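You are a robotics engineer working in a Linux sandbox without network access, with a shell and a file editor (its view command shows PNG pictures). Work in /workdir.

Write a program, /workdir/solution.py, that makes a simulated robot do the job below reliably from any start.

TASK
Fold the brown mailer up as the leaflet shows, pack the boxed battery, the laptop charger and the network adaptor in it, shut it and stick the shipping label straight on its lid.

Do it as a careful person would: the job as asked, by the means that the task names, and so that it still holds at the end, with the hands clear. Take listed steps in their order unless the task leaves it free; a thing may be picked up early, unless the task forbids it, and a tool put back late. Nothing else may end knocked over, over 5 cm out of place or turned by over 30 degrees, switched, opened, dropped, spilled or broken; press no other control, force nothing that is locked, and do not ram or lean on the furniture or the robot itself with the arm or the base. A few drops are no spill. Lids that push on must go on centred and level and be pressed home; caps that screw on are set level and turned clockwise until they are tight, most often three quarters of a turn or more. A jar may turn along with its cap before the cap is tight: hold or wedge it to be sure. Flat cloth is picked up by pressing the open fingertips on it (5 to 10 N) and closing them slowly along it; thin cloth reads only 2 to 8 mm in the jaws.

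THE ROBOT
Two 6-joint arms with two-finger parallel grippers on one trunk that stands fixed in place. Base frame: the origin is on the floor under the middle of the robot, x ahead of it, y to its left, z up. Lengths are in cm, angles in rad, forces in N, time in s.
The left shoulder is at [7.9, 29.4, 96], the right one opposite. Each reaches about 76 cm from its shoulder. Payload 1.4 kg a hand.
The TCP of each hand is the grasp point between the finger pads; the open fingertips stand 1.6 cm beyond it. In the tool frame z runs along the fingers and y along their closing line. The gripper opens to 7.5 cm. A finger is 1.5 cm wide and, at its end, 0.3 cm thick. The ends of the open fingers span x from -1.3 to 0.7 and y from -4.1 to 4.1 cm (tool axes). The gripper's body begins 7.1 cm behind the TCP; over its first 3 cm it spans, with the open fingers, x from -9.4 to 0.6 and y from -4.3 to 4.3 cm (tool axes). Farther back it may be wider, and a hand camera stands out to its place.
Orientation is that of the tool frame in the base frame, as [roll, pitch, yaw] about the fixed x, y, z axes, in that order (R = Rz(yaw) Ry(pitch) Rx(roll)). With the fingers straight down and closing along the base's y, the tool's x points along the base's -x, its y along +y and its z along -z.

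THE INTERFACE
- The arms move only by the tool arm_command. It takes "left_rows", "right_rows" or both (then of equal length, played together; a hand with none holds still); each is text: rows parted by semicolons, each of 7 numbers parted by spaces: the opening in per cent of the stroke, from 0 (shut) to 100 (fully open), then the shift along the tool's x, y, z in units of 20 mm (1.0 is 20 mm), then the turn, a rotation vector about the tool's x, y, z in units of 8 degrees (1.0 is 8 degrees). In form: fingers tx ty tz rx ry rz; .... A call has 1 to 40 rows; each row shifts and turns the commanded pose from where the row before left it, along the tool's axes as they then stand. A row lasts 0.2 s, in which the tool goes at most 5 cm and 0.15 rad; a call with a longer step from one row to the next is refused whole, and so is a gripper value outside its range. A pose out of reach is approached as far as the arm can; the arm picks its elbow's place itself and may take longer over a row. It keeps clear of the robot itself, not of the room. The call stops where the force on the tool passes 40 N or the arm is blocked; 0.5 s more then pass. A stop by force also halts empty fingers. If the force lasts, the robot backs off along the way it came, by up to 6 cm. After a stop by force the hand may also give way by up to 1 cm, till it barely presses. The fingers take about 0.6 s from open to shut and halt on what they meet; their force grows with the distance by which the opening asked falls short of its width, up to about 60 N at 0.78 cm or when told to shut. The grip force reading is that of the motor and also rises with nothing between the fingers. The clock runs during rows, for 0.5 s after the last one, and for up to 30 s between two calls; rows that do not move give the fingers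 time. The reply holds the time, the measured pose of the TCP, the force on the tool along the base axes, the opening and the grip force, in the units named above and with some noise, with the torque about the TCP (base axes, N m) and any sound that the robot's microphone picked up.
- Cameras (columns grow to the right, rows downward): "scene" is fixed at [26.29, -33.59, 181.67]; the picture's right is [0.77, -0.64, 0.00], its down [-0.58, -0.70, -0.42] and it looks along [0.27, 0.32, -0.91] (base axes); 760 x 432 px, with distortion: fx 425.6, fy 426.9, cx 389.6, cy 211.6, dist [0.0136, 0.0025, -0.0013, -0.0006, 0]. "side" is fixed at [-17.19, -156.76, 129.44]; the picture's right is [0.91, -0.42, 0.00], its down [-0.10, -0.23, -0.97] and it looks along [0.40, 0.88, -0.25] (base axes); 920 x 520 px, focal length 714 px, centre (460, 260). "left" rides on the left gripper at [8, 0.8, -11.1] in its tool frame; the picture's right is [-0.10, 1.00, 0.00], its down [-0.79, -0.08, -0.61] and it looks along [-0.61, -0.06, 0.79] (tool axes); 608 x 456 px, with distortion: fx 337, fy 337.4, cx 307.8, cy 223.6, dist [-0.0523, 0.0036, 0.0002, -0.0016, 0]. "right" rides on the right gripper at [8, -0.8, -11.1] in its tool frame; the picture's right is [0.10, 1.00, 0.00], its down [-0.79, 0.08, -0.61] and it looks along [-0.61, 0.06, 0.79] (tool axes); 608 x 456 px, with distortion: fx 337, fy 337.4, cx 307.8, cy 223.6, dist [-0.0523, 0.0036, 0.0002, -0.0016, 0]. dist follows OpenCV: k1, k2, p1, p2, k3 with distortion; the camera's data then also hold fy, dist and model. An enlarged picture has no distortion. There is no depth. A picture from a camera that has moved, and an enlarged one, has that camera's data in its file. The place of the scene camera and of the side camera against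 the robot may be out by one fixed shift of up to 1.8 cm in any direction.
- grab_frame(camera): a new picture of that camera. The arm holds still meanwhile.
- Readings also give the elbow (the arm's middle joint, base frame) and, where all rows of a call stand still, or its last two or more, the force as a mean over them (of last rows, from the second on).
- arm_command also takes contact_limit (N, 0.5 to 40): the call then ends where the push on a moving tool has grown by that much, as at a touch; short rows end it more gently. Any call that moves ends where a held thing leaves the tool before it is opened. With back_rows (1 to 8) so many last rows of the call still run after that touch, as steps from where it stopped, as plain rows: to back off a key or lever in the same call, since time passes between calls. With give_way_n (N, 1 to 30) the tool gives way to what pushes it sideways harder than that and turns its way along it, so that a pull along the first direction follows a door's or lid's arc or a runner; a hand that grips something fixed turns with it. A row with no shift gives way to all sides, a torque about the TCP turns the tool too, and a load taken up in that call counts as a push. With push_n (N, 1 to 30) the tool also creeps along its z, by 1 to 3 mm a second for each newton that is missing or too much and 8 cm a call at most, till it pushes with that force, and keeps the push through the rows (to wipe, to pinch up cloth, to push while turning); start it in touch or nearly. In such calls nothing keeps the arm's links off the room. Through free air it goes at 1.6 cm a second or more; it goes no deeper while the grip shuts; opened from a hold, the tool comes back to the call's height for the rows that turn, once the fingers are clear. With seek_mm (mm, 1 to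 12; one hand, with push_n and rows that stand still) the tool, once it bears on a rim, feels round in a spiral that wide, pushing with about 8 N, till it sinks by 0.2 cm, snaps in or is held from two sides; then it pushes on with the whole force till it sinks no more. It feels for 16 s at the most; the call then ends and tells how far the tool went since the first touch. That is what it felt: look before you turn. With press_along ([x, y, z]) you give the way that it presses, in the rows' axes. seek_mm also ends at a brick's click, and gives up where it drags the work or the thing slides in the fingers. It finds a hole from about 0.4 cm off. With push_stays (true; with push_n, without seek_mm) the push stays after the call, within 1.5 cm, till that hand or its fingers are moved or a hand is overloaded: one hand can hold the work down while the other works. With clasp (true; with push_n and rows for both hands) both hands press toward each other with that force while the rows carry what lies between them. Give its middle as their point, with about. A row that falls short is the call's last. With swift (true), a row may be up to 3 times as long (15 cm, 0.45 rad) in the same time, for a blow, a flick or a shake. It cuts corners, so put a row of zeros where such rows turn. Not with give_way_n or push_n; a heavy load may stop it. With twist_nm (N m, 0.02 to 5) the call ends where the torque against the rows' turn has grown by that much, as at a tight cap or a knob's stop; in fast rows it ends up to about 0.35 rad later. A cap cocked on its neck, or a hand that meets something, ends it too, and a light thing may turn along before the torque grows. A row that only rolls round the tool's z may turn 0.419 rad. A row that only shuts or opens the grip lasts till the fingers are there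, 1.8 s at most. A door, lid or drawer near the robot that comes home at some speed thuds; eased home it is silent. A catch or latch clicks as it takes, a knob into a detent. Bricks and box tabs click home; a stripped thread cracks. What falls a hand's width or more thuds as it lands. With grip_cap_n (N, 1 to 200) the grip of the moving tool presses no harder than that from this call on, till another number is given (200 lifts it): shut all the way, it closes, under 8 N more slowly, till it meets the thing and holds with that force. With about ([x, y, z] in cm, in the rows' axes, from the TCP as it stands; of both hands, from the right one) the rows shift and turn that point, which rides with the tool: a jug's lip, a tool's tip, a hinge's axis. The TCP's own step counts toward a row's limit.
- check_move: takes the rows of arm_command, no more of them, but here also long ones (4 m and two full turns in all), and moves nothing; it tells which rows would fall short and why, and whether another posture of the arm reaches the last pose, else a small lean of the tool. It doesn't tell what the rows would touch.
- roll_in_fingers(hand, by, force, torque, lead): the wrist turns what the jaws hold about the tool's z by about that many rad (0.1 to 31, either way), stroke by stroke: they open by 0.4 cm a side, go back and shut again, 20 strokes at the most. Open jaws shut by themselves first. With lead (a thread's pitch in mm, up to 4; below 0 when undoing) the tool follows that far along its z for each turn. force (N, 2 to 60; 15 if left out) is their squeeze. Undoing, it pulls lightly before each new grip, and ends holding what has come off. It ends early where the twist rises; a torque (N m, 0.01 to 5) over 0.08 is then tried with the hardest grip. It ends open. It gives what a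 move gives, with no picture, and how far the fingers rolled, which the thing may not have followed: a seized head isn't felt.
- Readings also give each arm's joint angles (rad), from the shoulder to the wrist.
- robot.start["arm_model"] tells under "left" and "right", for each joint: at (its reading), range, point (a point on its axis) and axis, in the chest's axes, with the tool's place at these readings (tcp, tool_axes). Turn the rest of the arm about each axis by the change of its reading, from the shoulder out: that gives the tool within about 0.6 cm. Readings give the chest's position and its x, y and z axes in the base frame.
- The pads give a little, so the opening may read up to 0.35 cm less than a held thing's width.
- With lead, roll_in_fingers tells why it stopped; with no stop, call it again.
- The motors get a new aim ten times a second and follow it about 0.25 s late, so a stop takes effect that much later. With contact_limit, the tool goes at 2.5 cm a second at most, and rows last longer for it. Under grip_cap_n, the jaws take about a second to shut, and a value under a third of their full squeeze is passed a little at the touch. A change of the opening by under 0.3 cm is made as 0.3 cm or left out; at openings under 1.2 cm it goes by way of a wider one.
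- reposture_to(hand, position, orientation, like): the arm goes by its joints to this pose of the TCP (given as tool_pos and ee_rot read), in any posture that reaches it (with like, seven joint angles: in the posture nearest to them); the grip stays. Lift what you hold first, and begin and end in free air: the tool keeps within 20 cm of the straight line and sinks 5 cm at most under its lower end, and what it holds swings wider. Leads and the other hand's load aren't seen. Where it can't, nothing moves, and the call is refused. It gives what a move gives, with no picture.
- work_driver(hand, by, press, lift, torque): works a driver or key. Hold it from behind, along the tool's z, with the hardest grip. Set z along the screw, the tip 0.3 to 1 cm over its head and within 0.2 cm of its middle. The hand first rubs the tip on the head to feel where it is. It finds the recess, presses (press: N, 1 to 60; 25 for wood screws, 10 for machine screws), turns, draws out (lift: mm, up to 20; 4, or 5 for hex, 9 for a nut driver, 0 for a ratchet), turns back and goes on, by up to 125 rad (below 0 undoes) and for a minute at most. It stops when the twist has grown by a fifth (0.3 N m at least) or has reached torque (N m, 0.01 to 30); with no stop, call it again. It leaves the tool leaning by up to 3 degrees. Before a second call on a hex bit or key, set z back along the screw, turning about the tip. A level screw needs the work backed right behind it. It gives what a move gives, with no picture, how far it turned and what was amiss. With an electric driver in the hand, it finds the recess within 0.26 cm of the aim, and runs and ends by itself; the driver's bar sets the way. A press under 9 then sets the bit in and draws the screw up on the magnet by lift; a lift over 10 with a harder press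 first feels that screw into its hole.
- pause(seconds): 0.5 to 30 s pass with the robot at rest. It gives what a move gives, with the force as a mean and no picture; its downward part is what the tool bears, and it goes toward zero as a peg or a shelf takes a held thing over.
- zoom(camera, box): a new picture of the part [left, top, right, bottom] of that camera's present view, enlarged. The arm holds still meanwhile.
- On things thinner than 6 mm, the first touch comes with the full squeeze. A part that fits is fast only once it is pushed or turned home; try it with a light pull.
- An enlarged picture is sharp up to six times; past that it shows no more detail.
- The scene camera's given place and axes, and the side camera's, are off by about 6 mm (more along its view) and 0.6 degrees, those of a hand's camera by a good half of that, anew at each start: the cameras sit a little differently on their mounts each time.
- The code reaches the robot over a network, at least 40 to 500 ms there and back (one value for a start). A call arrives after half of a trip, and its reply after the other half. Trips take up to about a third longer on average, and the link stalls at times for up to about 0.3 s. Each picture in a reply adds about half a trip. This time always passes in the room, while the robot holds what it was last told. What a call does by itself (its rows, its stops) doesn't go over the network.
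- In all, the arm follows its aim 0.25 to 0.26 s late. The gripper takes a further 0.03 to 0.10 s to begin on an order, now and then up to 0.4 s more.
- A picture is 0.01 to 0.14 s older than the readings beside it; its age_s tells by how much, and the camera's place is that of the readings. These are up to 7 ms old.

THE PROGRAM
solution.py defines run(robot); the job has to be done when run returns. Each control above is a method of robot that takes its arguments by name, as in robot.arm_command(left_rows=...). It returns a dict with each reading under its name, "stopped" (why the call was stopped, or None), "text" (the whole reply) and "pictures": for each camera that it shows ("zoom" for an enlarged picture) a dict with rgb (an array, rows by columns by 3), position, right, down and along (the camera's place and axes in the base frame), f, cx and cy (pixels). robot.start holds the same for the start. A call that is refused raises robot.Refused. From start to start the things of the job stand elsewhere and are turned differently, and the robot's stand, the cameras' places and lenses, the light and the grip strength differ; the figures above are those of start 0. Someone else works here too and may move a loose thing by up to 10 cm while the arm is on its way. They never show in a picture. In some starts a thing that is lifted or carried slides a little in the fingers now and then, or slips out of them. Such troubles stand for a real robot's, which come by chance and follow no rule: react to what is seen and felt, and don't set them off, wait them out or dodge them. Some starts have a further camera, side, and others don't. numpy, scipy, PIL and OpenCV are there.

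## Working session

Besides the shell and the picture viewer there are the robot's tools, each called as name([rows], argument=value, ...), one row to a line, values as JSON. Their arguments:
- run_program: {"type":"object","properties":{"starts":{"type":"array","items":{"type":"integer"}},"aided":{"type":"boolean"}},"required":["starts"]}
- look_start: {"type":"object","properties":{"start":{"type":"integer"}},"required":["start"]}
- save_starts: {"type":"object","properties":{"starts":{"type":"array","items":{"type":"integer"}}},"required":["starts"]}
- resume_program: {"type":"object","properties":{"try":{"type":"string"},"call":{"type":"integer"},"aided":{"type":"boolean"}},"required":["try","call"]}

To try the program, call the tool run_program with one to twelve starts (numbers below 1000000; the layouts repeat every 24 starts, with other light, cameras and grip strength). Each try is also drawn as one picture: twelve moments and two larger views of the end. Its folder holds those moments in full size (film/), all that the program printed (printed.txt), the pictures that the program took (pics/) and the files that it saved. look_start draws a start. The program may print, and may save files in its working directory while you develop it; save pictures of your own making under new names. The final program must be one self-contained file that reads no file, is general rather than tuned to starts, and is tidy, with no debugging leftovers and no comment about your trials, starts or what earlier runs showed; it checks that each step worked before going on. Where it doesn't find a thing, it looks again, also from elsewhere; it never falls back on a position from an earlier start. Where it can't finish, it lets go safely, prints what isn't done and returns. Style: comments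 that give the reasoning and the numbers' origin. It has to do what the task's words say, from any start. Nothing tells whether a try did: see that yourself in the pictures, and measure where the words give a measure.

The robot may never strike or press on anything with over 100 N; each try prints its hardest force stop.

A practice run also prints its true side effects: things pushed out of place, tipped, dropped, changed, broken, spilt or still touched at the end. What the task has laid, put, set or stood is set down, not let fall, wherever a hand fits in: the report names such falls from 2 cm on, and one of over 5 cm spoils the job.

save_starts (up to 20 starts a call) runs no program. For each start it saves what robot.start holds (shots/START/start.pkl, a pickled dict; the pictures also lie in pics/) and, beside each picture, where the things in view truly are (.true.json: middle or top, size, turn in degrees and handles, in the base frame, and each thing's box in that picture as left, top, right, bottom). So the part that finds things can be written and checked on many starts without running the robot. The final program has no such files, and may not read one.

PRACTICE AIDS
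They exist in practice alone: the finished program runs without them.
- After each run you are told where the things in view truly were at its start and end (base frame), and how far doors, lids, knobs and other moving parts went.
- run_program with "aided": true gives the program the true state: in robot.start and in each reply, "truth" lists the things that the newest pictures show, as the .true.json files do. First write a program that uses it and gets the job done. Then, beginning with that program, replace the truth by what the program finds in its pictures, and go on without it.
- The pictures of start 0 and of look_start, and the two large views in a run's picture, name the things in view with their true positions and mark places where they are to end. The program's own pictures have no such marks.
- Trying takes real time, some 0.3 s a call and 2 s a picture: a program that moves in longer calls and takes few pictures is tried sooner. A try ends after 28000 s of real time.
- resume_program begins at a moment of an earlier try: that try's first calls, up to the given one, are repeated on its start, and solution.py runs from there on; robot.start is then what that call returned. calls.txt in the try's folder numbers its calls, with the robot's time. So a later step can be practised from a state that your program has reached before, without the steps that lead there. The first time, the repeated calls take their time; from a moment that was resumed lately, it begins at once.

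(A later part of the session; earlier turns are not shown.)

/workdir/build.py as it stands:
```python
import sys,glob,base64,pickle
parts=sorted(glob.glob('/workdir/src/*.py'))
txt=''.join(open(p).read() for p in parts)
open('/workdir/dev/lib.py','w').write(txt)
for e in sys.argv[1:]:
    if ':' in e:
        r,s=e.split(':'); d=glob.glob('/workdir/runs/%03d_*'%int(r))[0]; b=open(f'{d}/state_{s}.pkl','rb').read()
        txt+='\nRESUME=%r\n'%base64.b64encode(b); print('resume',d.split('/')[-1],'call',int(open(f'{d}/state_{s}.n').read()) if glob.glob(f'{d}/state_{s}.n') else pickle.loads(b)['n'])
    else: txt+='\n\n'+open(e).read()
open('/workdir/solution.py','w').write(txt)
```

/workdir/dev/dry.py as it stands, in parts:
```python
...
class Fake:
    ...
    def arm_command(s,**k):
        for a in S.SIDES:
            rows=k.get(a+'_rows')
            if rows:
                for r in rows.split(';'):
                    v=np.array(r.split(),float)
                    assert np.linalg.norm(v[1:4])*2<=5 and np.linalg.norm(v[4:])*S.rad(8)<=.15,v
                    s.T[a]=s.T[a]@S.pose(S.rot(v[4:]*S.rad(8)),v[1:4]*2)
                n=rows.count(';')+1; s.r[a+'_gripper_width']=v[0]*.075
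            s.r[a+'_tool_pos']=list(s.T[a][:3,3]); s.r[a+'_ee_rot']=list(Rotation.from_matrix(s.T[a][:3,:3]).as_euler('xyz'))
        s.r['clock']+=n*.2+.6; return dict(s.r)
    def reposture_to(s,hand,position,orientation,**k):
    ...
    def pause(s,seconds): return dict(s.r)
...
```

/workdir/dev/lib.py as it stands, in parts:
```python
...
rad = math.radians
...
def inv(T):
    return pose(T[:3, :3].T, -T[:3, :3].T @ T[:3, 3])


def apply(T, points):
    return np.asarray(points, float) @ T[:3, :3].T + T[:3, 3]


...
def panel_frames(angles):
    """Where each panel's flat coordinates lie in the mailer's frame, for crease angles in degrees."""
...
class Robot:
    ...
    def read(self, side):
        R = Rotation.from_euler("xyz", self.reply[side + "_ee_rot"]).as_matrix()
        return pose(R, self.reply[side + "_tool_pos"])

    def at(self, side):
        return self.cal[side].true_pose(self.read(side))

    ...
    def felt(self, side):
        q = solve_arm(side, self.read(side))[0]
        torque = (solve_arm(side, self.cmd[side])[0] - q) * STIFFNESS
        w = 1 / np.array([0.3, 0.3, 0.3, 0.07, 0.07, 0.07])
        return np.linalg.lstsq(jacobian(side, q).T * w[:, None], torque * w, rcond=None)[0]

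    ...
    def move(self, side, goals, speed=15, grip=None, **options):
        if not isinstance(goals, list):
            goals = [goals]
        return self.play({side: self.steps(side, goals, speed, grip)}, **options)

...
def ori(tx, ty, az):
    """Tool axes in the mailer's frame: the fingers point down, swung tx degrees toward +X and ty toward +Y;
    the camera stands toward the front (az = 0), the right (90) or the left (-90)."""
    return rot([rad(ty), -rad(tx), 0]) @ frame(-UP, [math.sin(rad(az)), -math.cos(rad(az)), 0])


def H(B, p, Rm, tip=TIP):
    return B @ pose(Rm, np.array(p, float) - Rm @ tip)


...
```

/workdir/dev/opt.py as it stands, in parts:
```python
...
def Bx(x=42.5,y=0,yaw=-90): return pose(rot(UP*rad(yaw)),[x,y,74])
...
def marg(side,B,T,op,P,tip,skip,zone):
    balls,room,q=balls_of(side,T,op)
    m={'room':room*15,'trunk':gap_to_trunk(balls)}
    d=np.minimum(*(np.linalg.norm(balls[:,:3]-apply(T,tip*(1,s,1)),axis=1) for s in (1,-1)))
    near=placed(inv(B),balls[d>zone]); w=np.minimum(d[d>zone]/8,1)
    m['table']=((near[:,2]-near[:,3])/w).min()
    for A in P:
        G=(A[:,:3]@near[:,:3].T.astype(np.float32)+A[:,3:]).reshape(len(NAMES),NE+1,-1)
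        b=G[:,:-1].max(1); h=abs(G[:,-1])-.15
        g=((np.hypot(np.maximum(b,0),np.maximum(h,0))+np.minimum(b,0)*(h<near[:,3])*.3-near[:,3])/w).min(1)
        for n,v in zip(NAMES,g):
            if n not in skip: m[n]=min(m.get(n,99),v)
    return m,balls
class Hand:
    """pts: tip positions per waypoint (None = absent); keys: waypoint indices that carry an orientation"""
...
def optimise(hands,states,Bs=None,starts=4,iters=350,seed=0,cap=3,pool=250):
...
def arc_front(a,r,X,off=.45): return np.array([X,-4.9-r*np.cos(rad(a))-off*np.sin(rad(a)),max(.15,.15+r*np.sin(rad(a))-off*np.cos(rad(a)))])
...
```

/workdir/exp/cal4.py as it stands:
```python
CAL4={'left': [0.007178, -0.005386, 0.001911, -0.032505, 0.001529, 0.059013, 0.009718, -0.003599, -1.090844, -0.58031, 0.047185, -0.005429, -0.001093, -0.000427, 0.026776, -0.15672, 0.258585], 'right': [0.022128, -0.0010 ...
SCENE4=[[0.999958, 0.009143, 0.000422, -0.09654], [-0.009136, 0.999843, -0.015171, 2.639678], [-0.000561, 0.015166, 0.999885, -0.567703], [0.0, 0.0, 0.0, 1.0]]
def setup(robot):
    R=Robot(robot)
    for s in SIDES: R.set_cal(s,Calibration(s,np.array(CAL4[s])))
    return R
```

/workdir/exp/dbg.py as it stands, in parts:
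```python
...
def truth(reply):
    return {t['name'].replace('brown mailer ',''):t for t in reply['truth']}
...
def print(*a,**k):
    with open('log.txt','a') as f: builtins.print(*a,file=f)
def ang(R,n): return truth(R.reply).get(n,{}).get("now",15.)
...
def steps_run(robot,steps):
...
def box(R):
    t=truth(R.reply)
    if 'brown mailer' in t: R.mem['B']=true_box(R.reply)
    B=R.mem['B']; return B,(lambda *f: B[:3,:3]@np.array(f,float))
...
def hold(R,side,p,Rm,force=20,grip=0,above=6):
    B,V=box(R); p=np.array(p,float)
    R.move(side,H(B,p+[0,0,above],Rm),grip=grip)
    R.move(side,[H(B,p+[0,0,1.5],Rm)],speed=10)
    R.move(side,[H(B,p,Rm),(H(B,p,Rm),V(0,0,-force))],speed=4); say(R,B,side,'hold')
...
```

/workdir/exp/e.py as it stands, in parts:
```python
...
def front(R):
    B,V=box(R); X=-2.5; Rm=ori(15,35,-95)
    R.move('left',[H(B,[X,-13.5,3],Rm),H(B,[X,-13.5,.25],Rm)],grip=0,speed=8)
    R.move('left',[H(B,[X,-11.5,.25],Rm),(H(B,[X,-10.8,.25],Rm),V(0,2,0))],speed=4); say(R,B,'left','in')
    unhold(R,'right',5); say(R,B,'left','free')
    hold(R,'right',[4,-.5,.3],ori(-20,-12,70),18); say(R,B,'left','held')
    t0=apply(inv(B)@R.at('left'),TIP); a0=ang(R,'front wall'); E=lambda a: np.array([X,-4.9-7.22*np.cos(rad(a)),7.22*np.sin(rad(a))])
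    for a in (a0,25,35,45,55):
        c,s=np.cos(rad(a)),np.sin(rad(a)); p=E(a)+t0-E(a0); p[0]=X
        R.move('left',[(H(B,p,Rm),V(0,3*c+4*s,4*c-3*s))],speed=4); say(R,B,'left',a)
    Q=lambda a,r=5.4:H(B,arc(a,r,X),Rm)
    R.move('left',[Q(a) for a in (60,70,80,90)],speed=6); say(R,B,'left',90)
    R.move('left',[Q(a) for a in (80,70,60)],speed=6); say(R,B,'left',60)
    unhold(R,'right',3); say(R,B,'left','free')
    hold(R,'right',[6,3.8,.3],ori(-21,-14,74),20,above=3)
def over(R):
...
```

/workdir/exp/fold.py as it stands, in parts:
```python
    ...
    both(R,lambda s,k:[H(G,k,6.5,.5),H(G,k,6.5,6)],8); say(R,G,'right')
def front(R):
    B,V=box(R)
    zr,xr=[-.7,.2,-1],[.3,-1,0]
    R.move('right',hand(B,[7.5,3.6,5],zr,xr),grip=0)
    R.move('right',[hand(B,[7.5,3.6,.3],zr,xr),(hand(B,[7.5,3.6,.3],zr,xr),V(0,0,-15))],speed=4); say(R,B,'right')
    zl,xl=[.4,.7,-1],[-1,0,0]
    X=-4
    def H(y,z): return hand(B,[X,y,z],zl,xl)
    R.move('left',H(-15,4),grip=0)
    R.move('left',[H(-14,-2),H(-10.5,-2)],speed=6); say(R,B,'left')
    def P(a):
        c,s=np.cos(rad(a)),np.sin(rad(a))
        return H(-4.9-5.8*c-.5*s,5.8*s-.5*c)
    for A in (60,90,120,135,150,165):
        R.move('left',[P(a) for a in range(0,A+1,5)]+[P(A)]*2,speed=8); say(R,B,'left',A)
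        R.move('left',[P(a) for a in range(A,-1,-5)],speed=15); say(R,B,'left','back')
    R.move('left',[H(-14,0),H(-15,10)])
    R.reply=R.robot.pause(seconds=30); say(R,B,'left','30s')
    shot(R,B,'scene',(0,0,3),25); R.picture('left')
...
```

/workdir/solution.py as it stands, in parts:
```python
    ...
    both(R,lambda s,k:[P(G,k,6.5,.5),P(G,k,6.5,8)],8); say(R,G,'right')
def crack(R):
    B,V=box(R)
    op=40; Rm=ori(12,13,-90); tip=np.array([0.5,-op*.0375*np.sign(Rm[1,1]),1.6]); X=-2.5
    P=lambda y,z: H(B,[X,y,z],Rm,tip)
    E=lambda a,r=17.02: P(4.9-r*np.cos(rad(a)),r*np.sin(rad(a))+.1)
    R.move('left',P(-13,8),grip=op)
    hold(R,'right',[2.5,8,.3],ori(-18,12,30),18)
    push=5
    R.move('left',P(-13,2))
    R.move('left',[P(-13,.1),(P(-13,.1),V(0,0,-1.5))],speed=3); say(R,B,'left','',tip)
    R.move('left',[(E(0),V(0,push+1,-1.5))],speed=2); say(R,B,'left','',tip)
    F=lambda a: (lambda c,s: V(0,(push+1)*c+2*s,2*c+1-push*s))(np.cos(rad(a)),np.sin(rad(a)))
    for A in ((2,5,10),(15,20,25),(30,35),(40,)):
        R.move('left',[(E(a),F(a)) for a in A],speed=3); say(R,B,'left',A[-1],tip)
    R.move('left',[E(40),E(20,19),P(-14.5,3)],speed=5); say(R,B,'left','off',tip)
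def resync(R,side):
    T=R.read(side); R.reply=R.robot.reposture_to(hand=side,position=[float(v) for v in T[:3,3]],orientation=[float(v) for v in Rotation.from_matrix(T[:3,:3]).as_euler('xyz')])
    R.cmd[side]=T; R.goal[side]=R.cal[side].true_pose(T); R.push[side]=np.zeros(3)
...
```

```bash
cd /workdir; python3 - <<'EOF'
s=open('dev/dry.py').read()
s=s.replace("        s.r['clock']+=n*.2+.6;","        if len(sys.argv)>2: s.r['truth']=[dict(name='brown mailer',centre=[float(v) for v in sys.argv[2:4]]+[74],yaw=float(sys.argv[4]))]\n        s.r['clock']+=n*.2+.6;")
open('dev/dry.py','w').write(s)
EOF
python3 dev/dry.py 4 42.5 0 -90
```

```text
== pull
== crack
== front
!! trunk left 0.5
!! trunk left 1.0
== over
!! tight right 0.02 [ 0.44  1.16  0.53  1.52 -0.44 -0.87]
 sim 104 cpu 0
```

```bash
cd /workdir; sed -i 's/ori(-21,-14,74),20,above=3/ori(-21,-10,74),20,above=3/; s/unhold(R,.right.,10)/unhold(R,"right",4)/' exp/e.py; python3 build.py exp/dbg.py exp/cal4.py exp/e.py; python3 dev/dry.py 4 42.5 0 -90
```

```text
== pull
== crack
== front
!! trunk left 0.5
!! trunk left 1.0
== over
 sim 103 cpu 0
```

run_program(starts=[4], aided=true)

```text
start 4: the program ran to its end; ended at 107 s after 47 calls; force stops 0; side effects: none; picture: runs/026_start4/film.png
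truly, at the start (base frame, cm): brown mailer middle [45.3, 2.2, 74.1], turned -81.0 degrees; boxed battery middle [56.8, 41.1, 74.8], turned -91.0 degrees; brown mailer inside top [45.7, 2.2, 74.3], turned -81.0 degrees; laptop charger middle [33.1, 35.3, 75.1], turned 85.0 degrees; network adaptor middle [58.2, -16.3, 74.8], turned 33.0 degrees; shipping label middle [58.4, -30.0, 81.5], turned -102.0 degrees; brown mailer left front ear middle [35.1, 12.9, 74.1], turned to -0.0 degrees (shut 90.0, open 0.0); brown mailer left inner wall middle [42.0, 23.8, 74.1], turned to 0.0 degrees (shut 90.0, open 0.0); brown mailer left wall top middle [42.6, 19.9, 74.1], turned to 0.0 degrees (shut 90.0, open 0.0); brown mailer left outer wall middle [43.2, 16.0, 74.1], turned to -0.0 degrees (shut 90.0, open 0.0); brown mailer left back ear middle [51.7, 15.4, 74.1], turned to 0.0 degrees (shut 90.0, open 0.0); brown mailer front wall middle [36.8, 0.9, 74.1], turned to -0.0 degrees (shut 90.0, open 0.0); brown mailer left lid wing middle [60.1, 16.4, 74.1], turned to 0.0 degrees (shut 90.0, open 0.0); brown mailer back wall middle [53.7, 3.4, 74.1], turned to -0.0 degrees (shut 90.0, open 0.0); brown mailer right inner wall middle [48.5, -19.5, 74.1], turned to 0.0 degrees (shut 90.0, open 0.0); brown mailer right front ear middle [38.8, -11.1, 74.1], turned to -0.0 degrees (shut 90.0, open 0.0)
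truly, at the end (base frame, cm): brown mailer middle [45.1, 1.9, 74.1], turned -99.0 degrees; boxed battery middle [56.8, 41.1, 74.8], turned -91.0 degrees; brown mailer inside top [45.5, 1.8, 74.3], turned -99.0 degrees; laptop charger middle [33.1, 35.3, 75.1], turned 85.0 degrees; network adaptor middle [57.2, -17.5, 74.8], turned 40.0 degrees; shipping label middle [58.4, -30.0, 81.5], turned -102.0 degrees; brown mailer right back ear middle [51.4, -11.5, 74.2], turned to 0.5 degrees (shut 90.0, open 0.0); brown mailer right outer wall middle [42.9, -11.9, 74.2], turned to 0.3 degrees (shut 90.0, open 0.0); brown mailer back wall middle [53.6, 0.5, 74.2], turned to 0.0 degrees (shut 90.0, open 0.0); brown mailer front wall middle [37.7, 3.2, 76.6], turned to 42.0 degrees (shut 90.0, open 0.0); brown mailer right front ear middle [35.8, -8.8, 76.5], turned to 0.0 degrees (shut 90.0, open 0.0); brown mailer right wall top middle [42.2, -15.8, 74.2], turned to -0.0 degrees (shut 90.0, open 0.0); brown mailer right lid wing middle [59.8, -12.6, 74.2], turned to 0.6 degrees (shut 90.0, open 0.0); brown mailer lid middle [61.9, -0.9, 74.2], turned to -0.0 degrees (shut 90.0, open 0.0); brown mailer right inner wall middle [41.6, -19.7, 74.2], turned to 0.0 degrees (shut 90.0, open 0.0); brown mailer left front ear middle [39.7, 15.1, 76.5], turned to 0.0 degrees (shut 90.0, open 0.0)
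truly, parts that move: brown mailer left front ear turns from 90 (shut) to 0 (open) degrees: -0 at the start, -0 to -0 on the way, 0 at the end; brown mailer left inner wall turns from 90 (shut) to 0 (open) degrees: 0 at the start, 0 to 0 on the way, 0 at the end; brown mailer left wall top turns from 90 (shut) to 0 (open) degrees: 0 at the start, 0 to 0.1 on the way, 0 at the end; brown mailer left outer wall turns from 90 (shut) to 0 (open) degrees: -0 at the start, -0 to 0.1 on the way, 0 at the end; brown mailer left back ear turns from 90 (shut) to 0 (open) degrees: 0 at the start, 0 to 0 on the way, 0 at the end; brown mailer front wall turns from 90 (shut) to 0 (open) degrees: -0 at the start, -0 to 75.4 on the way, 42 at the end; brown mailer left lid wing turns from 90 (shut) to 0 (open) degrees: 0 at the start, 0 to 0 on the way, 0 at the end; brown mailer back wall turns from 90 (shut) to 0 (open) degrees: -0 at the start, -0 to 8.2 on the way, 0 at the end
```

```bash
cd /workdir; cat $(dev/last)/log.txt
```

```text
== pull
 r t=11 tip [16.92  6.28  7.47] aim [17.   6.5  8. ] F [ 0.1 -0.3  1.8]   | [42.1, 1.4, 74.2] -89.0 0 | 
== crack
hold r t=20 tip [2.87 7.88 0.1 ] aim [2.5 8.  0.3] F [ -0.3  -0.1 -17.8]   | [42.1, 1.4, 74.2] -89.0 0 | 
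 l t=22 tip [ -2.65 -13.22  -0.02] aim [ -2.5 -13.    0.1] F [-0.   0.1 -1.1]   | [42.1, 1.4, 74.2] -89.0 0 | 
 l t=24 tip [ -2.38 -11.95   0.21] aim [ -2.5  -12.12   0.1 ] F [-0.   5.4 -1.7]   | [42.1, 1.4, 74.2] -89.0 0 | 
10 l t=26 tip [ -2.34 -11.68   3.16] aim [ -2.5  -11.86   3.06] F [-0.2  5.9  2. ]   | [42.2, 1.4, 74.8] -89.0 8 | bw=8 fw=4 row=2
25 l t=28 tip [-1.45 -6.5   8.71] aim [ -2.5  -10.53   7.29] F [-0.4 -0.8  1.9]   | [42.1, 1.4, 74.2] -89.0 0 | 
35 l t=30 tip [-1.72 -5.23 11.15] aim [-2.5  -9.04  9.86] F [ 0.  -0.3  0.7]   | [42.1, 1.4, 74.2] -89.0 0 | 
40 l t=31 tip [-1.73 -4.43 12.28] aim [-2.5  -8.14 11.04] F [-0.1 -0.3  0.3]   | [42.1, 1.4, 74.2] -89.0 0 | 
off l t=35 tip [ -2.31 -14.48   3.21] aim [ -2.5 -14.5   3. ] F [-0.1  0.7 -1.4]   | [42.1, 1.4, 74.2] -89.0 0 | 
== front
!! trunk left 0.1
!! trunk left 0.7
in l t=38 tip [ -2.54 -12.23  -0.1 ] aim [ -2.5  -10.8    0.25] F [ 1.   8.9 -6.8]   | [42.1, 1.4, 74.2] -89.0 0 | 
free l t=41 tip [ -2.55 -12.26  -0.13] aim [ -2.5  -10.8    0.25] F [ 1.   9.  -6.8]   | [42.1, 1.4, 74.2] -89.0 0 | 
hold r t=47 tip [ 4.3  -0.35  0.15] aim [ 4.  -0.5  0.3] F [ -0.3  -0.2 -17.7]   | [42.1, 1.4, 74.1] -89.0 0 | 
held l t=47 tip [ -2.55 -12.25  -0.14] aim [ -2.5  -10.8    0.25] F [ 1.   8.9 -6.6]   | [42.1, 1.4, 74.1] -89.0 0 | 
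!! trunk left 0.8
0.0 l t=48 tip [ -2.49 -12.28   0.07] aim [ -2.5  -12.25  -0.14] F [0.5 4.8 1.5]   | [42.1, 1.4, 74.1] -89.0 0 | fw=1
25 l t=49 tip [ -2.5  -11.83   2.56] aim [ -2.5  -11.57   2.91] F [-0.6  3.2  4.4]   | [42.1, 1.4, 74.1] -89.0 0 | fw=21
35 l t=50 tip [ -2.48 -11.36   3.59] aim [ -2.5  -10.95   4.  ] F [-0.2  4.6  2.7]   | [42.1, 1.4, 74.1] -89.0 0 | fw=30
45 l t=52 tip [ -2.53 -10.68   4.54] aim [ -2.5  -10.14   4.97] F [-0.1  5.6  1. ]   | [42.1, 1.4, 74.1] -89.0 0 | fw=39
55 l t=53 tip [-2.56 -9.57  5.63] aim [-2.5  -9.17  5.77] F [ 0.3  6.5 -1.6]   | [42.2, 1.4, 74.1] -89.0 0 | fw=51
90 l t=54 tip [-2.79 -7.06  4.7 ] aim [-2.5  -5.35  5.55] F [ 0.7  5.3 -3.5]   | [42.2, 1.4, 74.1] -89.0 0 | fw=68
60 l t=56 tip [-2.68 -8.75  3.91] aim [-2.5  -7.99  4.6 ] F [-0.2  1.1  1. ]   | [42.2, 1.4, 74.1] -89.0 0 | fw=54
free l t=58 tip [-2.73 -8.71  3.94] aim [-2.5  -7.99  4.6 ] F [-0.1  1.1  0.9]   | [43.3, 1.3, 74.9] -90.0 4 | bw=2 fw=37
hold r t=63 tip [6.32 3.67 0.13] aim [6.  3.8 0.3] F [ -0.3  -0.1 -19.6]   | [43.4, 1.3, 74.1] -90.0 0 | fw=44 l=1 rlw=1
== over
100 l t=66 tip [-2.8  -6.58  4.08] aim [-2.5  -4.37  5.74] F [ 0.   4.8 -0.7]   | [43.5, 1.3, 74.2] -91.0 0 | fw=69 rlw=1
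back l t=69 tip [ -2.46 -10.02   2.59] aim [-2.5  -9.97  2.56] F [ 0.2  1.  -0.6]   | [43.6, 1.4, 74.1] -91.0 0 | fw=37 rlw=1
120 l t=73 tip [-3.3  -5.11  3.26] aim [-2.5  -2.49  5.22] F [ 0.5  5.5 -1.3]   | [44.3, 1.6, 74.2] -95.0 0 | fw=71 rlw=1
back l t=77 tip [-2.73 -9.02  4.  ] aim [-2.5  -8.84  4.15] F [ 0.3  0.9 -0.3]   | [44.3, 1.6, 74.1] -95.0 0 | fw=44 rlw=1
135 l t=81 tip [-3.13 -4.13  2.34] aim [-2.5  -1.26  4.43] F [ 0.4  6.  -1.6]   | [44.8, 1.8, 74.2] -97.0 0 | fw=73 rlw=1
back l t=85 tip [-2.84 -8.03  4.42] aim [-2.5  -7.67  5.04] F [ 0.1 -0.6  2.1]   | [44.8, 1.8, 74.1] -97.0 0 | fw=48 rlw=1
150 l t=90 tip [-3.25 -3.46  1.24] aim [-2.5  -0.28  3.34] F [ 0.7  7.5 -3.4]   | [45.0, 1.9, 74.2] -99.0 0 | fw=75 rlw=1
back l t=93 tip [-2.97 -6.86  4.65] aim [-2.5  -6.32  5.59] F [-0.1 -1.   3.2]   | [45.0, 1.9, 74.1] -99.0 0 | fw=55 rlw=1
160 l t=99 tip [-3.09 -3.05  0.31] aim [-2.5   0.21  2.49] F [ 0.6  7.5 -3.1]   | [45.1, 1.9, 74.2] -99.0 0 | fw=75 rlw=1
back l t=102 tip [-3.15 -6.08  4.64] aim [-2.5  -5.35  5.75] F [ 0.2 -0.5  3. ]   | [45.2, 1.9, 74.2] -99.0 0 | fw=60 rlw=1
end l t=106 tip [-2.36 -9.9  11.72] aim [ -2.5 -10.   12. ] F [-0.8 -2.1  2.7]   | [45.1, 1.9, 74.1] -99.0 0 | fw=42 rlw=1
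```

```bash
cd /workdir; python3 - <<'EOF'
s=open('exp/e.py').read()
i=s.index('def crack'); j=s.index('def resync')
k=s.index('def front')
open('exp/base.py','w').write(s[:i]+s[j:k])
EOF
cat > exp/e.py <<'EOF'
def scan(R):
    B,V=box(R); X=-2.5
    R.move('left',H(B,[X,-13,6],ori(0,30,-90)))
    hold(R,'right',[-.5,1.5,.3],ori(-25,-5,60),28)
    for op,ty,tx,Fd in ((60,35,0,3),(60,35,0,10),(60,35,0,18),(0,35,0,10),(0,35,15,10),(60,35,15,10),(60,22,0,10),(60,42,0,10),(0,35,15,3)):
        Rm=ori(tx,ty,-90); tip=np.array([0.,-op*.0375*np.sign(Rm[1,1]),1.6]); P=lambda y,z: H(B,[X,y,z],Rm,tip)
        R.move('left',[P(-12.9,2.),P(-12.9,.2),(P(-12.9,.1),V(0,0,-2))],speed=4,grip=op)
        z0=apply(inv(B)@R.at('left'),tip)[2]
        R.move('left',[(P(-12.2,.1),V(0,3,-2)),(P(-12.2,0),V(0,3,-Fd)),(P(-12.1,0),V(0,8+.4*Fd,-Fd))],speed=4)
        def st():
            t=apply(inv(B)@R.at('left'),tip); a=ang(R,'front wall'); f=R.felt('left')@B[:3,:3]
            return 'tip %.2f %.2f F %.0f %.0f fw %.1f edge z %.2f |'%(t[1],t[2],f[1],f[2],a,7.2*np.sin(rad(a)))
        s='op %d ty %d tx %d Fd %d z0 %.2f: '%(op,ty,tx,Fd,z0)+st()
        R.move('left',[(P(-12.1,0),V(0,8,0)),(P(-12.1,1.1),V(0,8,2.5))],speed=4); s+=st()
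        R.reply=R.robot.pause(seconds=2); s+=st()
        print(s,truth(R.reply)['brown mailer']['centre'])
        R.move('left',[P(-12.6,.8),P(-13.2,1.5)],speed=4)
        B,V=box(R)
def run(robot): steps_run(robot,[pull,scan])
EOF
cat > dev/b <<'EOF'
#!/bin/bash
cd /workdir; python3 build.py exp/dbg.py exp/cal4.py exp/base.py exp/e.py "$@" && python3 dev/dry.py 4 ${POSE:-42.1 1.4 -89}
EOF
chmod +x dev/b; dev/b 26:pull 2>&1 | grep -v "^op" | tail
```

```text
resume 026_start4 call 4
== scan
!! trunk left 0.7
!! trunk left 1.0
!! trunk left 0.9
!! trunk left 0.8
!! trunk left 1.0
!! trunk left 0.9
 sim 85 cpu 0
```

resume_program(try="026_start4", call=4, aided=true)

```text
start 4: the program ran to its end; ended at 122 s after 49 calls; force stops 0; side effects: sp box is still touched; picture: runs/027_start4/film.png
truly, at the start (base frame, cm): brown mailer middle [45.3, 2.2, 74.1], turned -81.0 degrees; boxed battery middle [56.8, 41.1, 74.8], turned -91.0 degrees; brown mailer inside top [45.7, 2.2, 74.3], turned -81.0 degrees; laptop charger middle [33.1, 35.3, 75.1], turned 85.0 degrees; network adaptor middle [58.2, -16.3, 74.8], turned 33.0 degrees; shipping label middle [58.4, -30.0, 81.5], turned -102.0 degrees; brown mailer left front ear middle [35.1, 12.9, 74.1], turned to -0.0 degrees (shut 90.0, open 0.0); brown mailer left inner wall middle [42.0, 23.8, 74.1], turned to 0.0 degrees (shut 90.0, open 0.0); brown mailer left wall top middle [42.6, 19.9, 74.1], turned to 0.0 degrees (shut 90.0, open 0.0); brown mailer left outer wall middle [43.2, 16.0, 74.1], turned to -0.0 degrees (shut 90.0, open 0.0); brown mailer left back ear middle [51.7, 15.4, 74.1], turned to 0.0 degrees (shut 90.0, open 0.0); brown mailer front wall middle [36.8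, 0.9, 74.1], turned to -0.0 degrees (shut 90.0, open 0.0); brown mailer left lid wing middle [60.1, 16.4, 74.1], turned to 0.0 degrees (shut 90.0, open 0.0); brown mailer back wall middle [53.7, 3.4, 74.1], turned to -0.0 degrees (shut 90.0, open 0.0); brown mailer right inner wall middle [48.5, -19.5, 74.1], turned to 0.0 degrees (shut 90.0, open 0.0); brown mailer right front ear middle [38.8, -11.1, 74.1], turned to -0.0 degrees (shut 90.0, open 0.0)
truly, at the end (base frame, cm): brown mailer middle [42.2, 1.4, 74.1], turned -89.0 degrees; boxed battery middle [56.8, 41.1, 74.8], turned -91.0 degrees; brown mailer inside top [42.6, 1.4, 74.3], turned -89.0 degrees; laptop charger middle [33.1, 35.3, 75.1], turned 85.0 degrees; network adaptor middle [58.2, -16.3, 74.8], turned 33.0 degrees; shipping label middle [58.4, -30.0, 81.5], turned -102.0 degrees; brown mailer front wall middle [33.7, 1.2, 74.2], turned to 0.7 degrees (shut 90.0, open 0.0); brown mailer back wall middle [50.7, 1.6, 74.1], turned to 0.0 degrees (shut 90.0, open 0.0); brown mailer left front ear middle [33.5, 13.4, 74.2], turned to 0.0 degrees (shut 90.0, open 0.0); brown mailer right back ear middle [50.8, -10.6, 74.2], turned to 0.0 degrees (shut 90.0, open 0.0); brown mailer right outer wall middle [42.5, -12.6, 74.2], turned to 0.0 degrees (shut 90.0, open 0.0); brown mailer left back ear middle [50.3, 13.7, 74.2], turned to 0.0 degrees (shut 90.0, open 0.0); brown mailer left outer wall middle [41.9, 15.4, 74.1], turned to 0.0 degrees (shut 90.0, open 0.0); brown mailer lid middle [59.1, 1.8, 74.1], turned to -0.0 degrees (shut 90.0, open 0.0); brown mailer right front ear middle [34.1, -10.9, 74.2], turned to 0.0 degrees (shut 90.0, open 0.0); brown mailer right wall top middle [42.6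, -16.6, 74.2], turned to -0.0 degrees (shut 90.0, open 0.0)
truly, parts that move: brown mailer left front ear turns from 90 (shut) to 0 (open) degrees: -0 at the start, -0 to -0 on the way, 0 at the end; brown mailer left inner wall turns from 90 (shut) to 0 (open) degrees: 0 at the start, 0 to 0 on the way, 0 at the end; brown mailer left wall top turns from 90 (shut) to 0 (open) degrees: 0 at the start, 0 to 0.1 on the way, 0.1 at the end; brown mailer left outer wall turns from 90 (shut) to 0 (open) degrees: -0 at the start, -0 to -0 on the way, 0 at the end; brown mailer left back ear turns from 90 (shut) to 0 (open) degrees: 0 at the start, 0 to 0 on the way, 0 at the end; brown mailer front wall turns from 90 (shut) to 0 (open) degrees: -0 at the start, -0 to 10.4 on the way, 0.7 at the end; brown mailer left lid wing turns from 90 (shut) to 0 (open) degrees: 0 at the start, 0 to 0 on the way, 0 at the end; brown mailer back wall turns from 90 (shut) to 0 (open) degrees: -0 at the start, -0 to -0 on the way, 0 at the end
```

```bash
cd /workdir; cat $(dev/last)/log.txt | grep -v trunk
```

```text
== scan
hold r t=20 tip [ 0.03  1.25 -0.28] aim [-0.5  1.5  0.3] F [  0.   -0.2 -26.7]   | [42.1, 1.4, 74.1] -89.0 0 | 
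op 60 ty 35 tx 0 Fd 3 z0 -0.25: tip -11.90 -0.05 F 8 -2 fw 0.0 edge z 0.00 |tip -11.61 1.14 F 6 4 fw 10.3 edge z 1.29 |tip -11.62 1.12 F 6 4 fw 10.4 edge z 1.30 | [42.1, 1.4, 74.1]
op 60 ty 35 tx 0 Fd 10 z0 -0.23: tip -11.95 -1.32 F 6 -0 fw 0.1 edge z 0.01 |tip -11.70 1.22 F 6 3 fw 10.0 edge z 1.25 |tip -11.71 1.18 F 6 3 fw 10.0 edge z 1.25 | [42.1, 1.4, 74.1]
op 60 ty 35 tx 0 Fd 18 z0 -0.26: tip -11.97 -1.87 F 7 -4 fw -0.0 edge z -0.00 |tip -11.70 1.18 F 6 4 fw 9.8 edge z 1.23 |tip -11.70 1.15 F 6 4 fw 9.9 edge z 1.24 | [42.2, 1.4, 74.1]
op 0 ty 35 tx 0 Fd 10 z0 -0.28: tip -12.24 -1.37 F 7 -1 fw 0.0 edge z 0.00 |tip -12.15 0.68 F 7 5 fw 7.0 edge z 0.88 |tip -12.14 0.70 F 7 5 fw 7.1 edge z 0.89 | [42.2, 1.4, 74.1]
op 0 ty 35 tx 15 Fd 10 z0 -0.35: tip -12.26 -1.27 F 6 -0 fw 0.5 edge z 0.06 |tip -12.22 0.36 F 6 7 fw 4.3 edge z 0.54 |tip -12.21 0.53 F 7 5 fw 5.9 edge z 0.74 | [42.2, 1.4, 74.1]
op 60 ty 35 tx 15 Fd 10 z0 -0.35: tip -12.12 -1.24 F 5 0 fw 0.4 edge z 0.05 |tip -12.04 0.35 F 4 8 fw 3.1 edge z 0.39 |tip -11.81 0.44 F 3 8 fw 6.2 edge z 0.78 | [42.2, 1.4, 74.1]
op 60 ty 22 tx 0 Fd 10 z0 -0.13: tip -12.00 -1.21 F 8 -2 fw -0.0 edge z -0.00 |tip -11.94 0.32 F 5 8 fw 3.1 edge z 0.39 |tip -11.93 0.33 F 5 8 fw 3.3 edge z 0.41 | [42.2, 1.4, 74.1]
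op 60 ty 42 tx 0 Fd 10 z0 -0.43: tip -12.13 -1.54 F 4 0 fw 0.7 edge z 0.09 |tip -11.54 0.81 F 3 6 fw 10.2 edge z 1.28 |tip -11.53 0.85 F 3 6 fw 10.2 edge z 1.28 | [42.2, 1.4, 74.1]
op 0 ty 35 tx 15 Fd 3 z0 -0.34: tip -12.22 -0.03 F 10 -4 fw 0.6 edge z 0.08 |tip -12.23 0.76 F 7 5 fw 5.9 edge z 0.74 |tip -12.23 0.74 F 7 5 fw 5.9 edge z 0.74 | [42.2, 1.4, 74.1]
```

```bash
cd /workdir; sed -i 's/steps_run(robot,\[pull,scan\])/steps_run(robot,[scan])/; s/ori(-25,-5,60),28/ori(-25,5,60),28/; s/(60,42,0,10),(0,35,15,3))/(60,42,0,10),(60,48,0,3),(60,48,0,10),(0,45,0,10))/' exp/e.py; POSE="45.3 2.2 -81" dev/b 2>&1 | grep -v "^op" | tail
```

```text
== scan
!! trunk left 0.8
 sim 103 cpu 0
```

run_program(starts=[4], aided=true)

```text
start 4: the program ran to its end; ended at 134 s after 59 calls; force stops 1, the hardest at 40 N; side effects: sp box is still touched; picture: runs/028_start4/film.png
truly, at the start (base frame, cm): brown mailer middle [45.3, 2.2, 74.1], turned -81.0 degrees; boxed battery middle [56.8, 41.1, 74.8], turned -91.0 degrees; brown mailer inside top [45.7, 2.2, 74.3], turned -81.0 degrees; laptop charger middle [33.1, 35.3, 75.1], turned 85.0 degrees; network adaptor middle [58.2, -16.3, 74.8], turned 33.0 degrees; shipping label middle [58.4, -30.0, 81.5], turned -102.0 degrees; brown mailer left front ear middle [35.1, 12.9, 74.1], turned to -0.0 degrees (shut 90.0, open 0.0); brown mailer left inner wall middle [42.0, 23.8, 74.1], turned to 0.0 degrees (shut 90.0, open 0.0); brown mailer left wall top middle [42.6, 19.9, 74.1], turned to 0.0 degrees (shut 90.0, open 0.0); brown mailer left outer wall middle [43.2, 16.0, 74.1], turned to -0.0 degrees (shut 90.0, open 0.0); brown mailer left back ear middle [51.7, 15.4, 74.1], turned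 to 0.0 degrees (shut 90.0, open 0.0); brown mailer front wall middle [36.8, 0.9, 74.1], turned to -0.0 degrees (shut 90.0, open 0.0); brown mailer left lid wing middle [60.1, 16.4, 74.1], turned to 0.0 degrees (shut 90.0, open 0.0); brown mailer back wall middle [53.7, 3.4, 74.1], turned to -0.0 degrees (shut 90.0, open 0.0); brown mailer right inner wall middle [48.5, -19.5, 74.1], turned to 0.0 degrees (shut 90.0, open 0.0); brown mailer right front ear middle [38.8, -11.1, 74.1], turned to -0.0 degrees (shut 90.0, open 0.0)
truly, at the end (base frame, cm): brown mailer middle [48.5, 2.5, 74.1], turned -84.0 degrees; boxed battery middle [56.8, 41.1, 74.8], turned -91.0 degrees; brown mailer inside top [48.9, 2.5, 74.3], turned -84.0 degrees; laptop charger middle [33.1, 35.3, 75.1], turned 85.0 degrees; network adaptor middle [58.5, -16.3, 74.8], turned 34.0 degrees; shipping label middle [58.4, -30.0, 81.5], turned -102.0 degrees; brown mailer front wall middle [40.0, 1.6, 74.1], turned to 0.0 degrees (shut 90.0, open 0.0); brown mailer back wall middle [57.0, 3.4, 74.2], turned to 0.0 degrees (shut 90.0, open 0.0); brown mailer left front ear middle [38.9, 13.7, 74.2], turned to 0.0 degrees (shut 90.0, open 0.0); brown mailer right front ear middle [41.4, -10.4, 74.2], turned to 0.0 degrees (shut 90.0, open 0.0); brown mailer right outer wall middle [49.9, -11.4, 74.1], turned to -0.0 degrees (shut 90.0, open 0.0); brown mailer left outer wall middle [47.1, 16.4, 74.1], turned to -0.0 degrees (shut 90.0, open 0.0); brown mailer right back ear middle [58.1, -8.7, 74.2], turned to 0.0 degrees (shut 90.0, open 0.0); brown mailer left back ear middle [55.6, 15.4, 74.2], turned to 0.0 degrees (shut 90.0, open 0.0); brown mailer right wall top middle [50.4, -15.4, 74.1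], turned to 0.0 degrees (shut 90.0, open 0.0); brown mailer left wall top middle [46.7, 20.4, 74.1], turned to 0.0 degrees (shut 90.0, open 0.0)
truly, parts that move: brown mailer left front ear turns from 90 (shut) to 0 (open) degrees: -0 at the start, -0 to -0 on the way, 0 at the end; brown mailer left inner wall turns from 90 (shut) to 0 (open) degrees: 0 at the start, 0 to 0 on the way, 0 at the end; brown mailer left wall top turns from 90 (shut) to 0 (open) degrees: 0 at the start, 0 to 0 on the way, 0 at the end; brown mailer left outer wall turns from 90 (shut) to 0 (open) degrees: -0 at the start, -0 to -0 on the way, -0 at the end; brown mailer left back ear turns from 90 (shut) to 0 (open) degrees: 0 at the start, 0 to 0 on the way, 0 at the end; brown mailer front wall turns from 90 (shut) to 0 (open) degrees: -0 at the start, -0 to 6.5 on the way, 0 at the end; brown mailer left lid wing turns from 90 (shut) to 0 (open) degrees: 0 at the start, 0 to 0 on the way, 0 at the end; brown mailer back wall turns from 90 (shut) to 0 (open) degrees: -0 at the start, -0 to -0 on the way, 0 at the end
```

```bash
cd /workdir; cat $(dev/last)/log.txt | grep -v trunk
```

```text
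== scan
!! short ['right hand out of reach, approached as far as the arm can: row 14 (row 14: the arm would meet the other arm; short by 0.7 cm and 0.017 rad)']
hold r t=12 tip [ 0.1   1.11 -0.22] aim [-0.5  1.5  0.3] F [ -0.2  -0.2 -27.2]   | [45.3, 2.2, 74.1] -81.0 0 | 
op 60 ty 35 tx 0 Fd 3 z0 0.18: tip -11.95 0.26 F 9 -4 fw 0.0 edge z 0.00 |tip -9.25 2.73 F 1 2 fw 0.8 edge z 0.10 |tip -9.05 2.85 F 1 2 fw 0.8 edge z 0.10 | [45.3, 2.2, 74.1]
op 60 ty 35 tx 0 Fd 10 z0 0.20: tip -11.98 0.18 F 12 -11 fw 0.8 edge z 0.10 |tip -11.87 1.03 F 7 3 fw 6.4 edge z 0.80 |tip -11.89 1.01 F 7 4 fw 6.5 edge z 0.82 | [45.3, 2.2, 74.1]
op 60 ty 35 tx 0 Fd 18 z0 0.16: tip -11.96 0.09 F 15 -18 fw 0.0 edge z 0.00 |tip -8.82 3.02 F -0 2 fw 0.8 edge z 0.10 |tip -8.65 3.16 F -1 2 fw 0.8 edge z 0.10 | [45.3, 2.2, 74.1]
op 0 ty 35 tx 0 Fd 10 z0 0.10: tip -12.16 0.11 F 13 -11 fw 0.6 edge z 0.08 |tip -9.07 3.16 F 0 2 fw 0.2 edge z 0.03 |tip -8.87 3.30 F -1 2 fw 0.2 edge z 0.03 | [45.3, 2.2, 74.1]
op 0 ty 35 tx 15 Fd 10 z0 0.24: tip -12.15 0.24 F 14 -13 fw 0.1 edge z 0.01 |tip -9.04 3.38 F 1 2 fw -0.0 edge z -0.00 |tip -8.61 3.85 F -1 2 fw 0.0 edge z 0.00 | [45.3, 2.2, 74.1]
op 60 ty 35 tx 15 Fd 10 z0 0.27: tip -11.97 0.31 F 13 -12 fw -0.0 edge z -0.00 |tip -8.74 3.32 F 0 2 fw -0.0 edge z -0.00 |tip -8.42 3.49 F -1 3 fw 0.0 edge z 0.00 | [45.3, 2.2, 74.1]
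!! short ['left hand out of reach, approached as far as the arm can: row 9 (row 9: the arm would meet the other arm; short by 0.8 cm and 0.035 rad)']
!! short ['left hand out of reach, approached as far as the arm can: row 2 (row 2: the arm would meet the other arm; short by 0.4 cm and 0.0 rad)']
op 60 ty 22 tx 0 Fd 10 z0 0.13: tip -12.01 0.09 F 12 -10 fw 0.0 edge z 0.00 |tip -12.02 0.11 F 5 8 fw 0.0 edge z 0.00 |tip -12.02 0.11 F 5 8 fw 0.0 edge z 0.00 | [45.3, 2.2, 74.1]
op 60 ty 42 tx 0 Fd 10 z0 -0.03: tip -12.64 -0.09 F 14 -12 fw 0.0 edge z 0.00 |tip -12.06 0.23 F 4 6 fw 0.0 edge z 0.00 |tip -12.06 0.21 F 4 6 fw 0.0 edge z 0.00 | [45.3, 2.2, 74.1]
op 60 ty 48 tx 0 Fd 3 z0 -0.03: tip -12.87 0.04 F 14 -7 fw 0.0 edge z 0.00 |tip -12.43 0.39 F 0 0 fw -0.0 edge z -0.00 |tip -12.43 0.36 F -0 0 fw -0.0 edge z -0.00 | [45.3, 2.2, 74.1]
op 60 ty 48 tx 0 Fd 10 z0 0.27: tip -10.08 0.23 F 1 -4 fw 0.0 edge z 0.00 |tip -9.27 3.30 F -1 1 fw 0.0 edge z 0.00 |tip -9.25 3.29 F -1 2 fw 0.0 edge z 0.00 | [47.4, 2.6, 74.2]
op 0 ty 45 tx 0 Fd 10 z0 0.18: tip -11.03 0.39 F 7 -7 fw -0.0 edge z -0.00 |tip -9.22 3.63 F -2 2 fw 0.0 edge z 0.00 |tip -9.22 3.60 F -2 2 fw 0.0 edge z 0.00 | [48.5, 2.5, 74.1]
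```

```bash
cd /workdir; cat > /tmp/o1.py <<'EOF'
from opt import *
Bs=[Bx(45.3,2.2,-81),Bx(42.5)]
print('crack'); A=(0,25,45)
tipf=lambda Rm: np.array([0,-1.5*np.sign(Rm[1,1]),1.6])
for XL,XR in ((-2.5,2.5),(-4,2)):
  optimise([Hand('left',[np.array([XL,4.9-17.02*np.cos(rad(a)),17.02*np.sin(rad(a))+.1]) for a in A],(0,),40,tipf,('front',),lo=(0,8,-90),hi=(0,8,-90)),Hand('right',np.array([XR,8,.3]),lo=(-50,-20,-180),hi=(20,20,180))],[{}]*3,Bs,starts=2)
print('front lift'); A=(15,60,90)
optimise([Hand('left',[arc_front(0,6.2,-5),arc_front(60,5.5,-5),arc_front(90,5.5,-5)],skip=[('front',),('front',),()],lo=(0,35,-100),hi=(40,45,-80)),Hand('right',np.array([1,0,.3]),lo=(-45,-20,-180),hi=(20,20,180))],[{'front':a} for a in A],Bs,starts=2)
print('front over'); A=(60,90,120,150)
for XL,XR in ((-5,2),(-7,2)):
  optimise([Hand('left',[arc_front(a,6,XL) for a in A],(0,),skip=[('front',),(),(),()],lo=(0,20,-180),hi=(40,45,180)),Hand('right',np.array([XR,3.8,.3]),lo=(-45,-20,-180),hi=(20,20,180))],[{'front':a} for a in A],Bs,starts=2)
print('back'); A=(8,30,60,90,120,148)
def on(name,p,ang): return apply(panel_frames(ang)[name],p)
for nm,p in (('flap',(-6.7,24,-.5)),('lid',(-7.2,20.5,-.5)),('lid',(-7.2,14,-.5))):
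  st=[{'front':90,'back':a} for a in A]
  optimise([Hand('left',[on(nm,p,s) for s in st],(0,3,5),zone=2.5,lo=(-20,-50,-200),hi=(80,60,100)),Hand('right',np.array([17,0,.3]),op=100,lo=(-45,-20,60),hi=(20,20,120))],st,[Bx(42.5)],starts=3,iters=600)
EOF
dev/py /tmp/o1.py
```

```text
crack
2.8  l [[0, 8, -90]] r [[-44, 10, -2]] r:right back ear@0=3.0 r:hands@1=3.0 r:back@0=3.1 r:table@0=3.3
2.7  l [[0, 8, -90]] r [[-46, 9, 9]] r:right back ear@0=2.9 r:hands@1=2.9 r:back@0=3.1 r:table@0=3.2
2.9  l [[0, 8, -90]] r [[-41, 10, 6]] r:hands@2=3.0 r:right back ear@0=3.6 r:back@0=3.7 r:table@0=3.9
2.0  l [[0, 8, -90]] r [[-50, 1, 130]] r:hands@2=2.3 r:table@0=2.4 r:room@0=2.4 r:right wing@0=2.6
front lift
2.7  l [[30, 35, -81]] r [[-11, 3, 17]] l:trunk@0=2.8 l:front@2=2.8 l:table@0=2.9 l:left front ear@0=3.0
2.6  l [[16, 35, -87]] r [[-4, -9, -77]] r:front@2=2.7 l:trunk@0=2.7 r:hands@2=2.7 l:front@2=2.8
front over
2.4  l [[30, 43, -92]] r [[-21, 3, -4]] r:right front ear@1=2.6 r:front@3=2.6 r:room@0=2.6 l:trunk@0=3.6
2.3  l [[16, 41, -109]] r [[-30, -5, 79]] r:front@3=2.4 r:room@0=2.4 r:right front ear@2=3.1 l:front@1=4.2
2.4  l [[28, 41, -78]] r [[-12, 6, 0]] r:room@0=2.5 r:front@3=2.5 r:right front ear@1=2.5 l:left front ear@0=3.4
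2.1  l [[27, 41, -87]] r [[-18, 1, 68]] r:front@3=2.2 r:room@0=2.2 r:right front ear@2=3.1 l:left front ear@0=3.5
back
-1.4  l [[34, 28, 40], [57, 27, 39], [53, 23, 39]] r [[-45, 1, 89]] r:right outer@0=-0.5 l:flap@4=-0.5 r:right top@0=-0.3 r:table@0=-0.2
-1.4  l [[29, 33, 53], [38, 31, 53], [1, 7, 55]] r [[-45, 0, 90]] r:right outer@0=-0.4 l:flap@3=-0.4 r:right top@0=-0.3 r:table@0=-0.2
-1.9  l [[36, 23, 79], [45, 11, 82], [41, 11, 82]] r [[-34, -7, 109]] r:right inner@0=-0.7 l:flap@3=-0.7 r:table@0=-0.7 r:right wing@4=-0.6
-1.5  l [[3, 31, 66], [21, 30, 67], [11, 3, 67]] r [[-45, 0, 89]] r:right outer@0=-0.5 l:flap@3=-0.4 r:right top@0=-0.3 r:table@0=-0.2
-1.5  l [[17, 24, 43], [40, 22, 47], [35, 10, 45]] r [[-45, 0, 90]] r:right outer@0=-0.4 l:lid@2=-0.4 r:right top@0=-0.3 r:table@0=-0.2
-1.5  l [[43, 21, -13], [62, 22, -13], [62, 22, -13]] r [[-45, 0, 90]] r:right outer@0=-0.4 l:flap@2=-0.4 r:right top@0=-0.3 r:table@0=-0.2
-1.6  l [[-1, 34, 80], [5, 34, 91], [7, -11, 59]] r [[-45, 0, 90]] r:right outer@0=-0.4 l:flap@4=-0.4 r:right top@0=-0.3 r:table@0=-0.2
-2.8  l [[38, 29, 11], [37, 16, -7], [19, 4, -6]] r [[-45, -12, 97]] l:lid@2=-1.6 l:left wing@2=-1.5 r:right outer@0=-1.0 r:table@0=-1.0
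-2.8  l [[26, 28, 11], [31, 36, 12], [30, 44, 2]] r [[-37, -5, 107]] l:left wing@4=-1.5 l:lid@4=-1.5 l:front@5=-1.2 l:flap@4=-1.0
```

```bash
cd /workdir; python3 - <<'EOF'
s=open('dev/opt.py').read()
s=s.replace("apply(T,tip*(1,s,1))","apply(T,np.array([tip[0],s*op*.0375,tip[2]]))")
open('dev/opt.py','w').write(s)
EOF
cat > /tmp/o1.py <<'EOF'
from opt import *
def on(name,p,ang): return apply(panel_frames(ang)[name],p)
A=(8,30,60,100)
for nm,p in (('flap',(-7.,25,-.6)),('flap',(-7.,22.5,-.6))):
  st=[{'front':90,'back':a} for a in A]
  optimise([Hand('left',[on(nm,p,s) for s in st],(0,3),zone=3,lo=(-20,-50,-200),hi=(80,60,100)),Hand('right',np.array([2,0,.3]),lo=(-45,-20,-60),hi=(20,20,160))],st,[Bx(42.5)],starts=3,iters=700,pool=600)
A=(50,75,100,125,148)
for nm,p in (('flap',(-7.,25,-.6)),('flap',(-7.,22.5,-.6))):
  st=[{'front':90 if a<140 else 80,'back':a} for a in A]
  optimise([Hand('left',[on(nm,p,s) for s in st],(0,2,4),zone=3,lo=(-20,-50,-200),hi=(80,60,100)),Hand('right',np.array([17,0,.3]),op=100,lo=(-45,0,90),hi=(20,0,90))],st,[Bx(42.5)],starts=3,iters=700,pool=600)
EOF
dev/py /tmp/o1.py
```

```text
-1.0  l [[24, 33, -101], [24, 33, -102]] r [[-27, 20, 96]] r:front@0=-0.6 r:flap@3=-0.6 l:flap@3=0.1 r:right front ear@0=1.8
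-1.0  l [[28, 33, 40], [28, 33, 40]] r [[-21, 20, 96]] r:flap@3=-0.6 r:front@0=-0.6 l:flap@3=0.5 r:lid@3=2.0
-2.1  l [[-5, 41, 53], [-5, 41, 51]] r [[-32, 19, -40]] r:lid@3=-1.2 r:right wing@3=-1.2 r:back@3=-1.2 r:right back ear@3=-1.0
-1.1  l [[24, 39, 41], [25, 39, 41]] r [[-27, 20, 96]] r:flap@3=-0.6 r:front@0=-0.6 l:flap@3=-0.6 r:right front ear@0=1.8
-2.1  l [[26, 24, 62], [26, 21, 63]] r [[-28, 18, -45]] r:right wing@3=-1.2 r:lid@3=-1.2 l:flap@3=-1.1 r:front@0=-1.1
-2.2  l [[-6, 43, 60], [-4, 47, 61]] r [[-32, 19, -39]] r:lid@3=-1.2 r:back@3=-1.2 r:right wing@3=-1.2 l:flap@3=-1.1
0.6  l [[39, 17, 57], [39, 17, 58], [39, 18, 58]] r [[-45, 0, 90]] r:right wing@2=0.9 l:flap@2=1.1 r:table@0=1.6 r:right front ear@0=2.8
0.6  l [[66, 15, -11], [66, 14, -11], [65, 14, -10]] r [[-45, 0, 90]] r:right wing@2=0.9 l:flap@0=1.1 r:table@0=1.6 l:trunk@4=2.4
0.5  l [[40, 12, 77], [40, -3, 76], [40, -3, 76]] r [[-45, 0, 90]] r:right wing@2=0.9 l:flap@1=1.1 r:table@0=1.6 r:right front ear@0=2.8
0.5  l [[63, 11, -5], [62, 11, -5], [60, 11, -5]] r [[-45, 0, 90]] r:right wing@2=0.9 l:flap@0=0.9 r:table@0=1.6 l:lid@0=1.8
0.5  l [[69, 12, -11], [67, 12, -11], [66, 12, -11]] r [[-45, 0, 90]] r:right wing@2=0.9 l:flap@0=0.9 r:table@0=1.6 l:lid@0=1.8
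0.4  l [[50, 3, 83], [44, -10, 84], [27, -10, 83]] r [[-45, 0, 90]] r:right wing@2=0.9 l:flap@1=0.9 r:table@0=1.6 l:left wing@0=1.8
```

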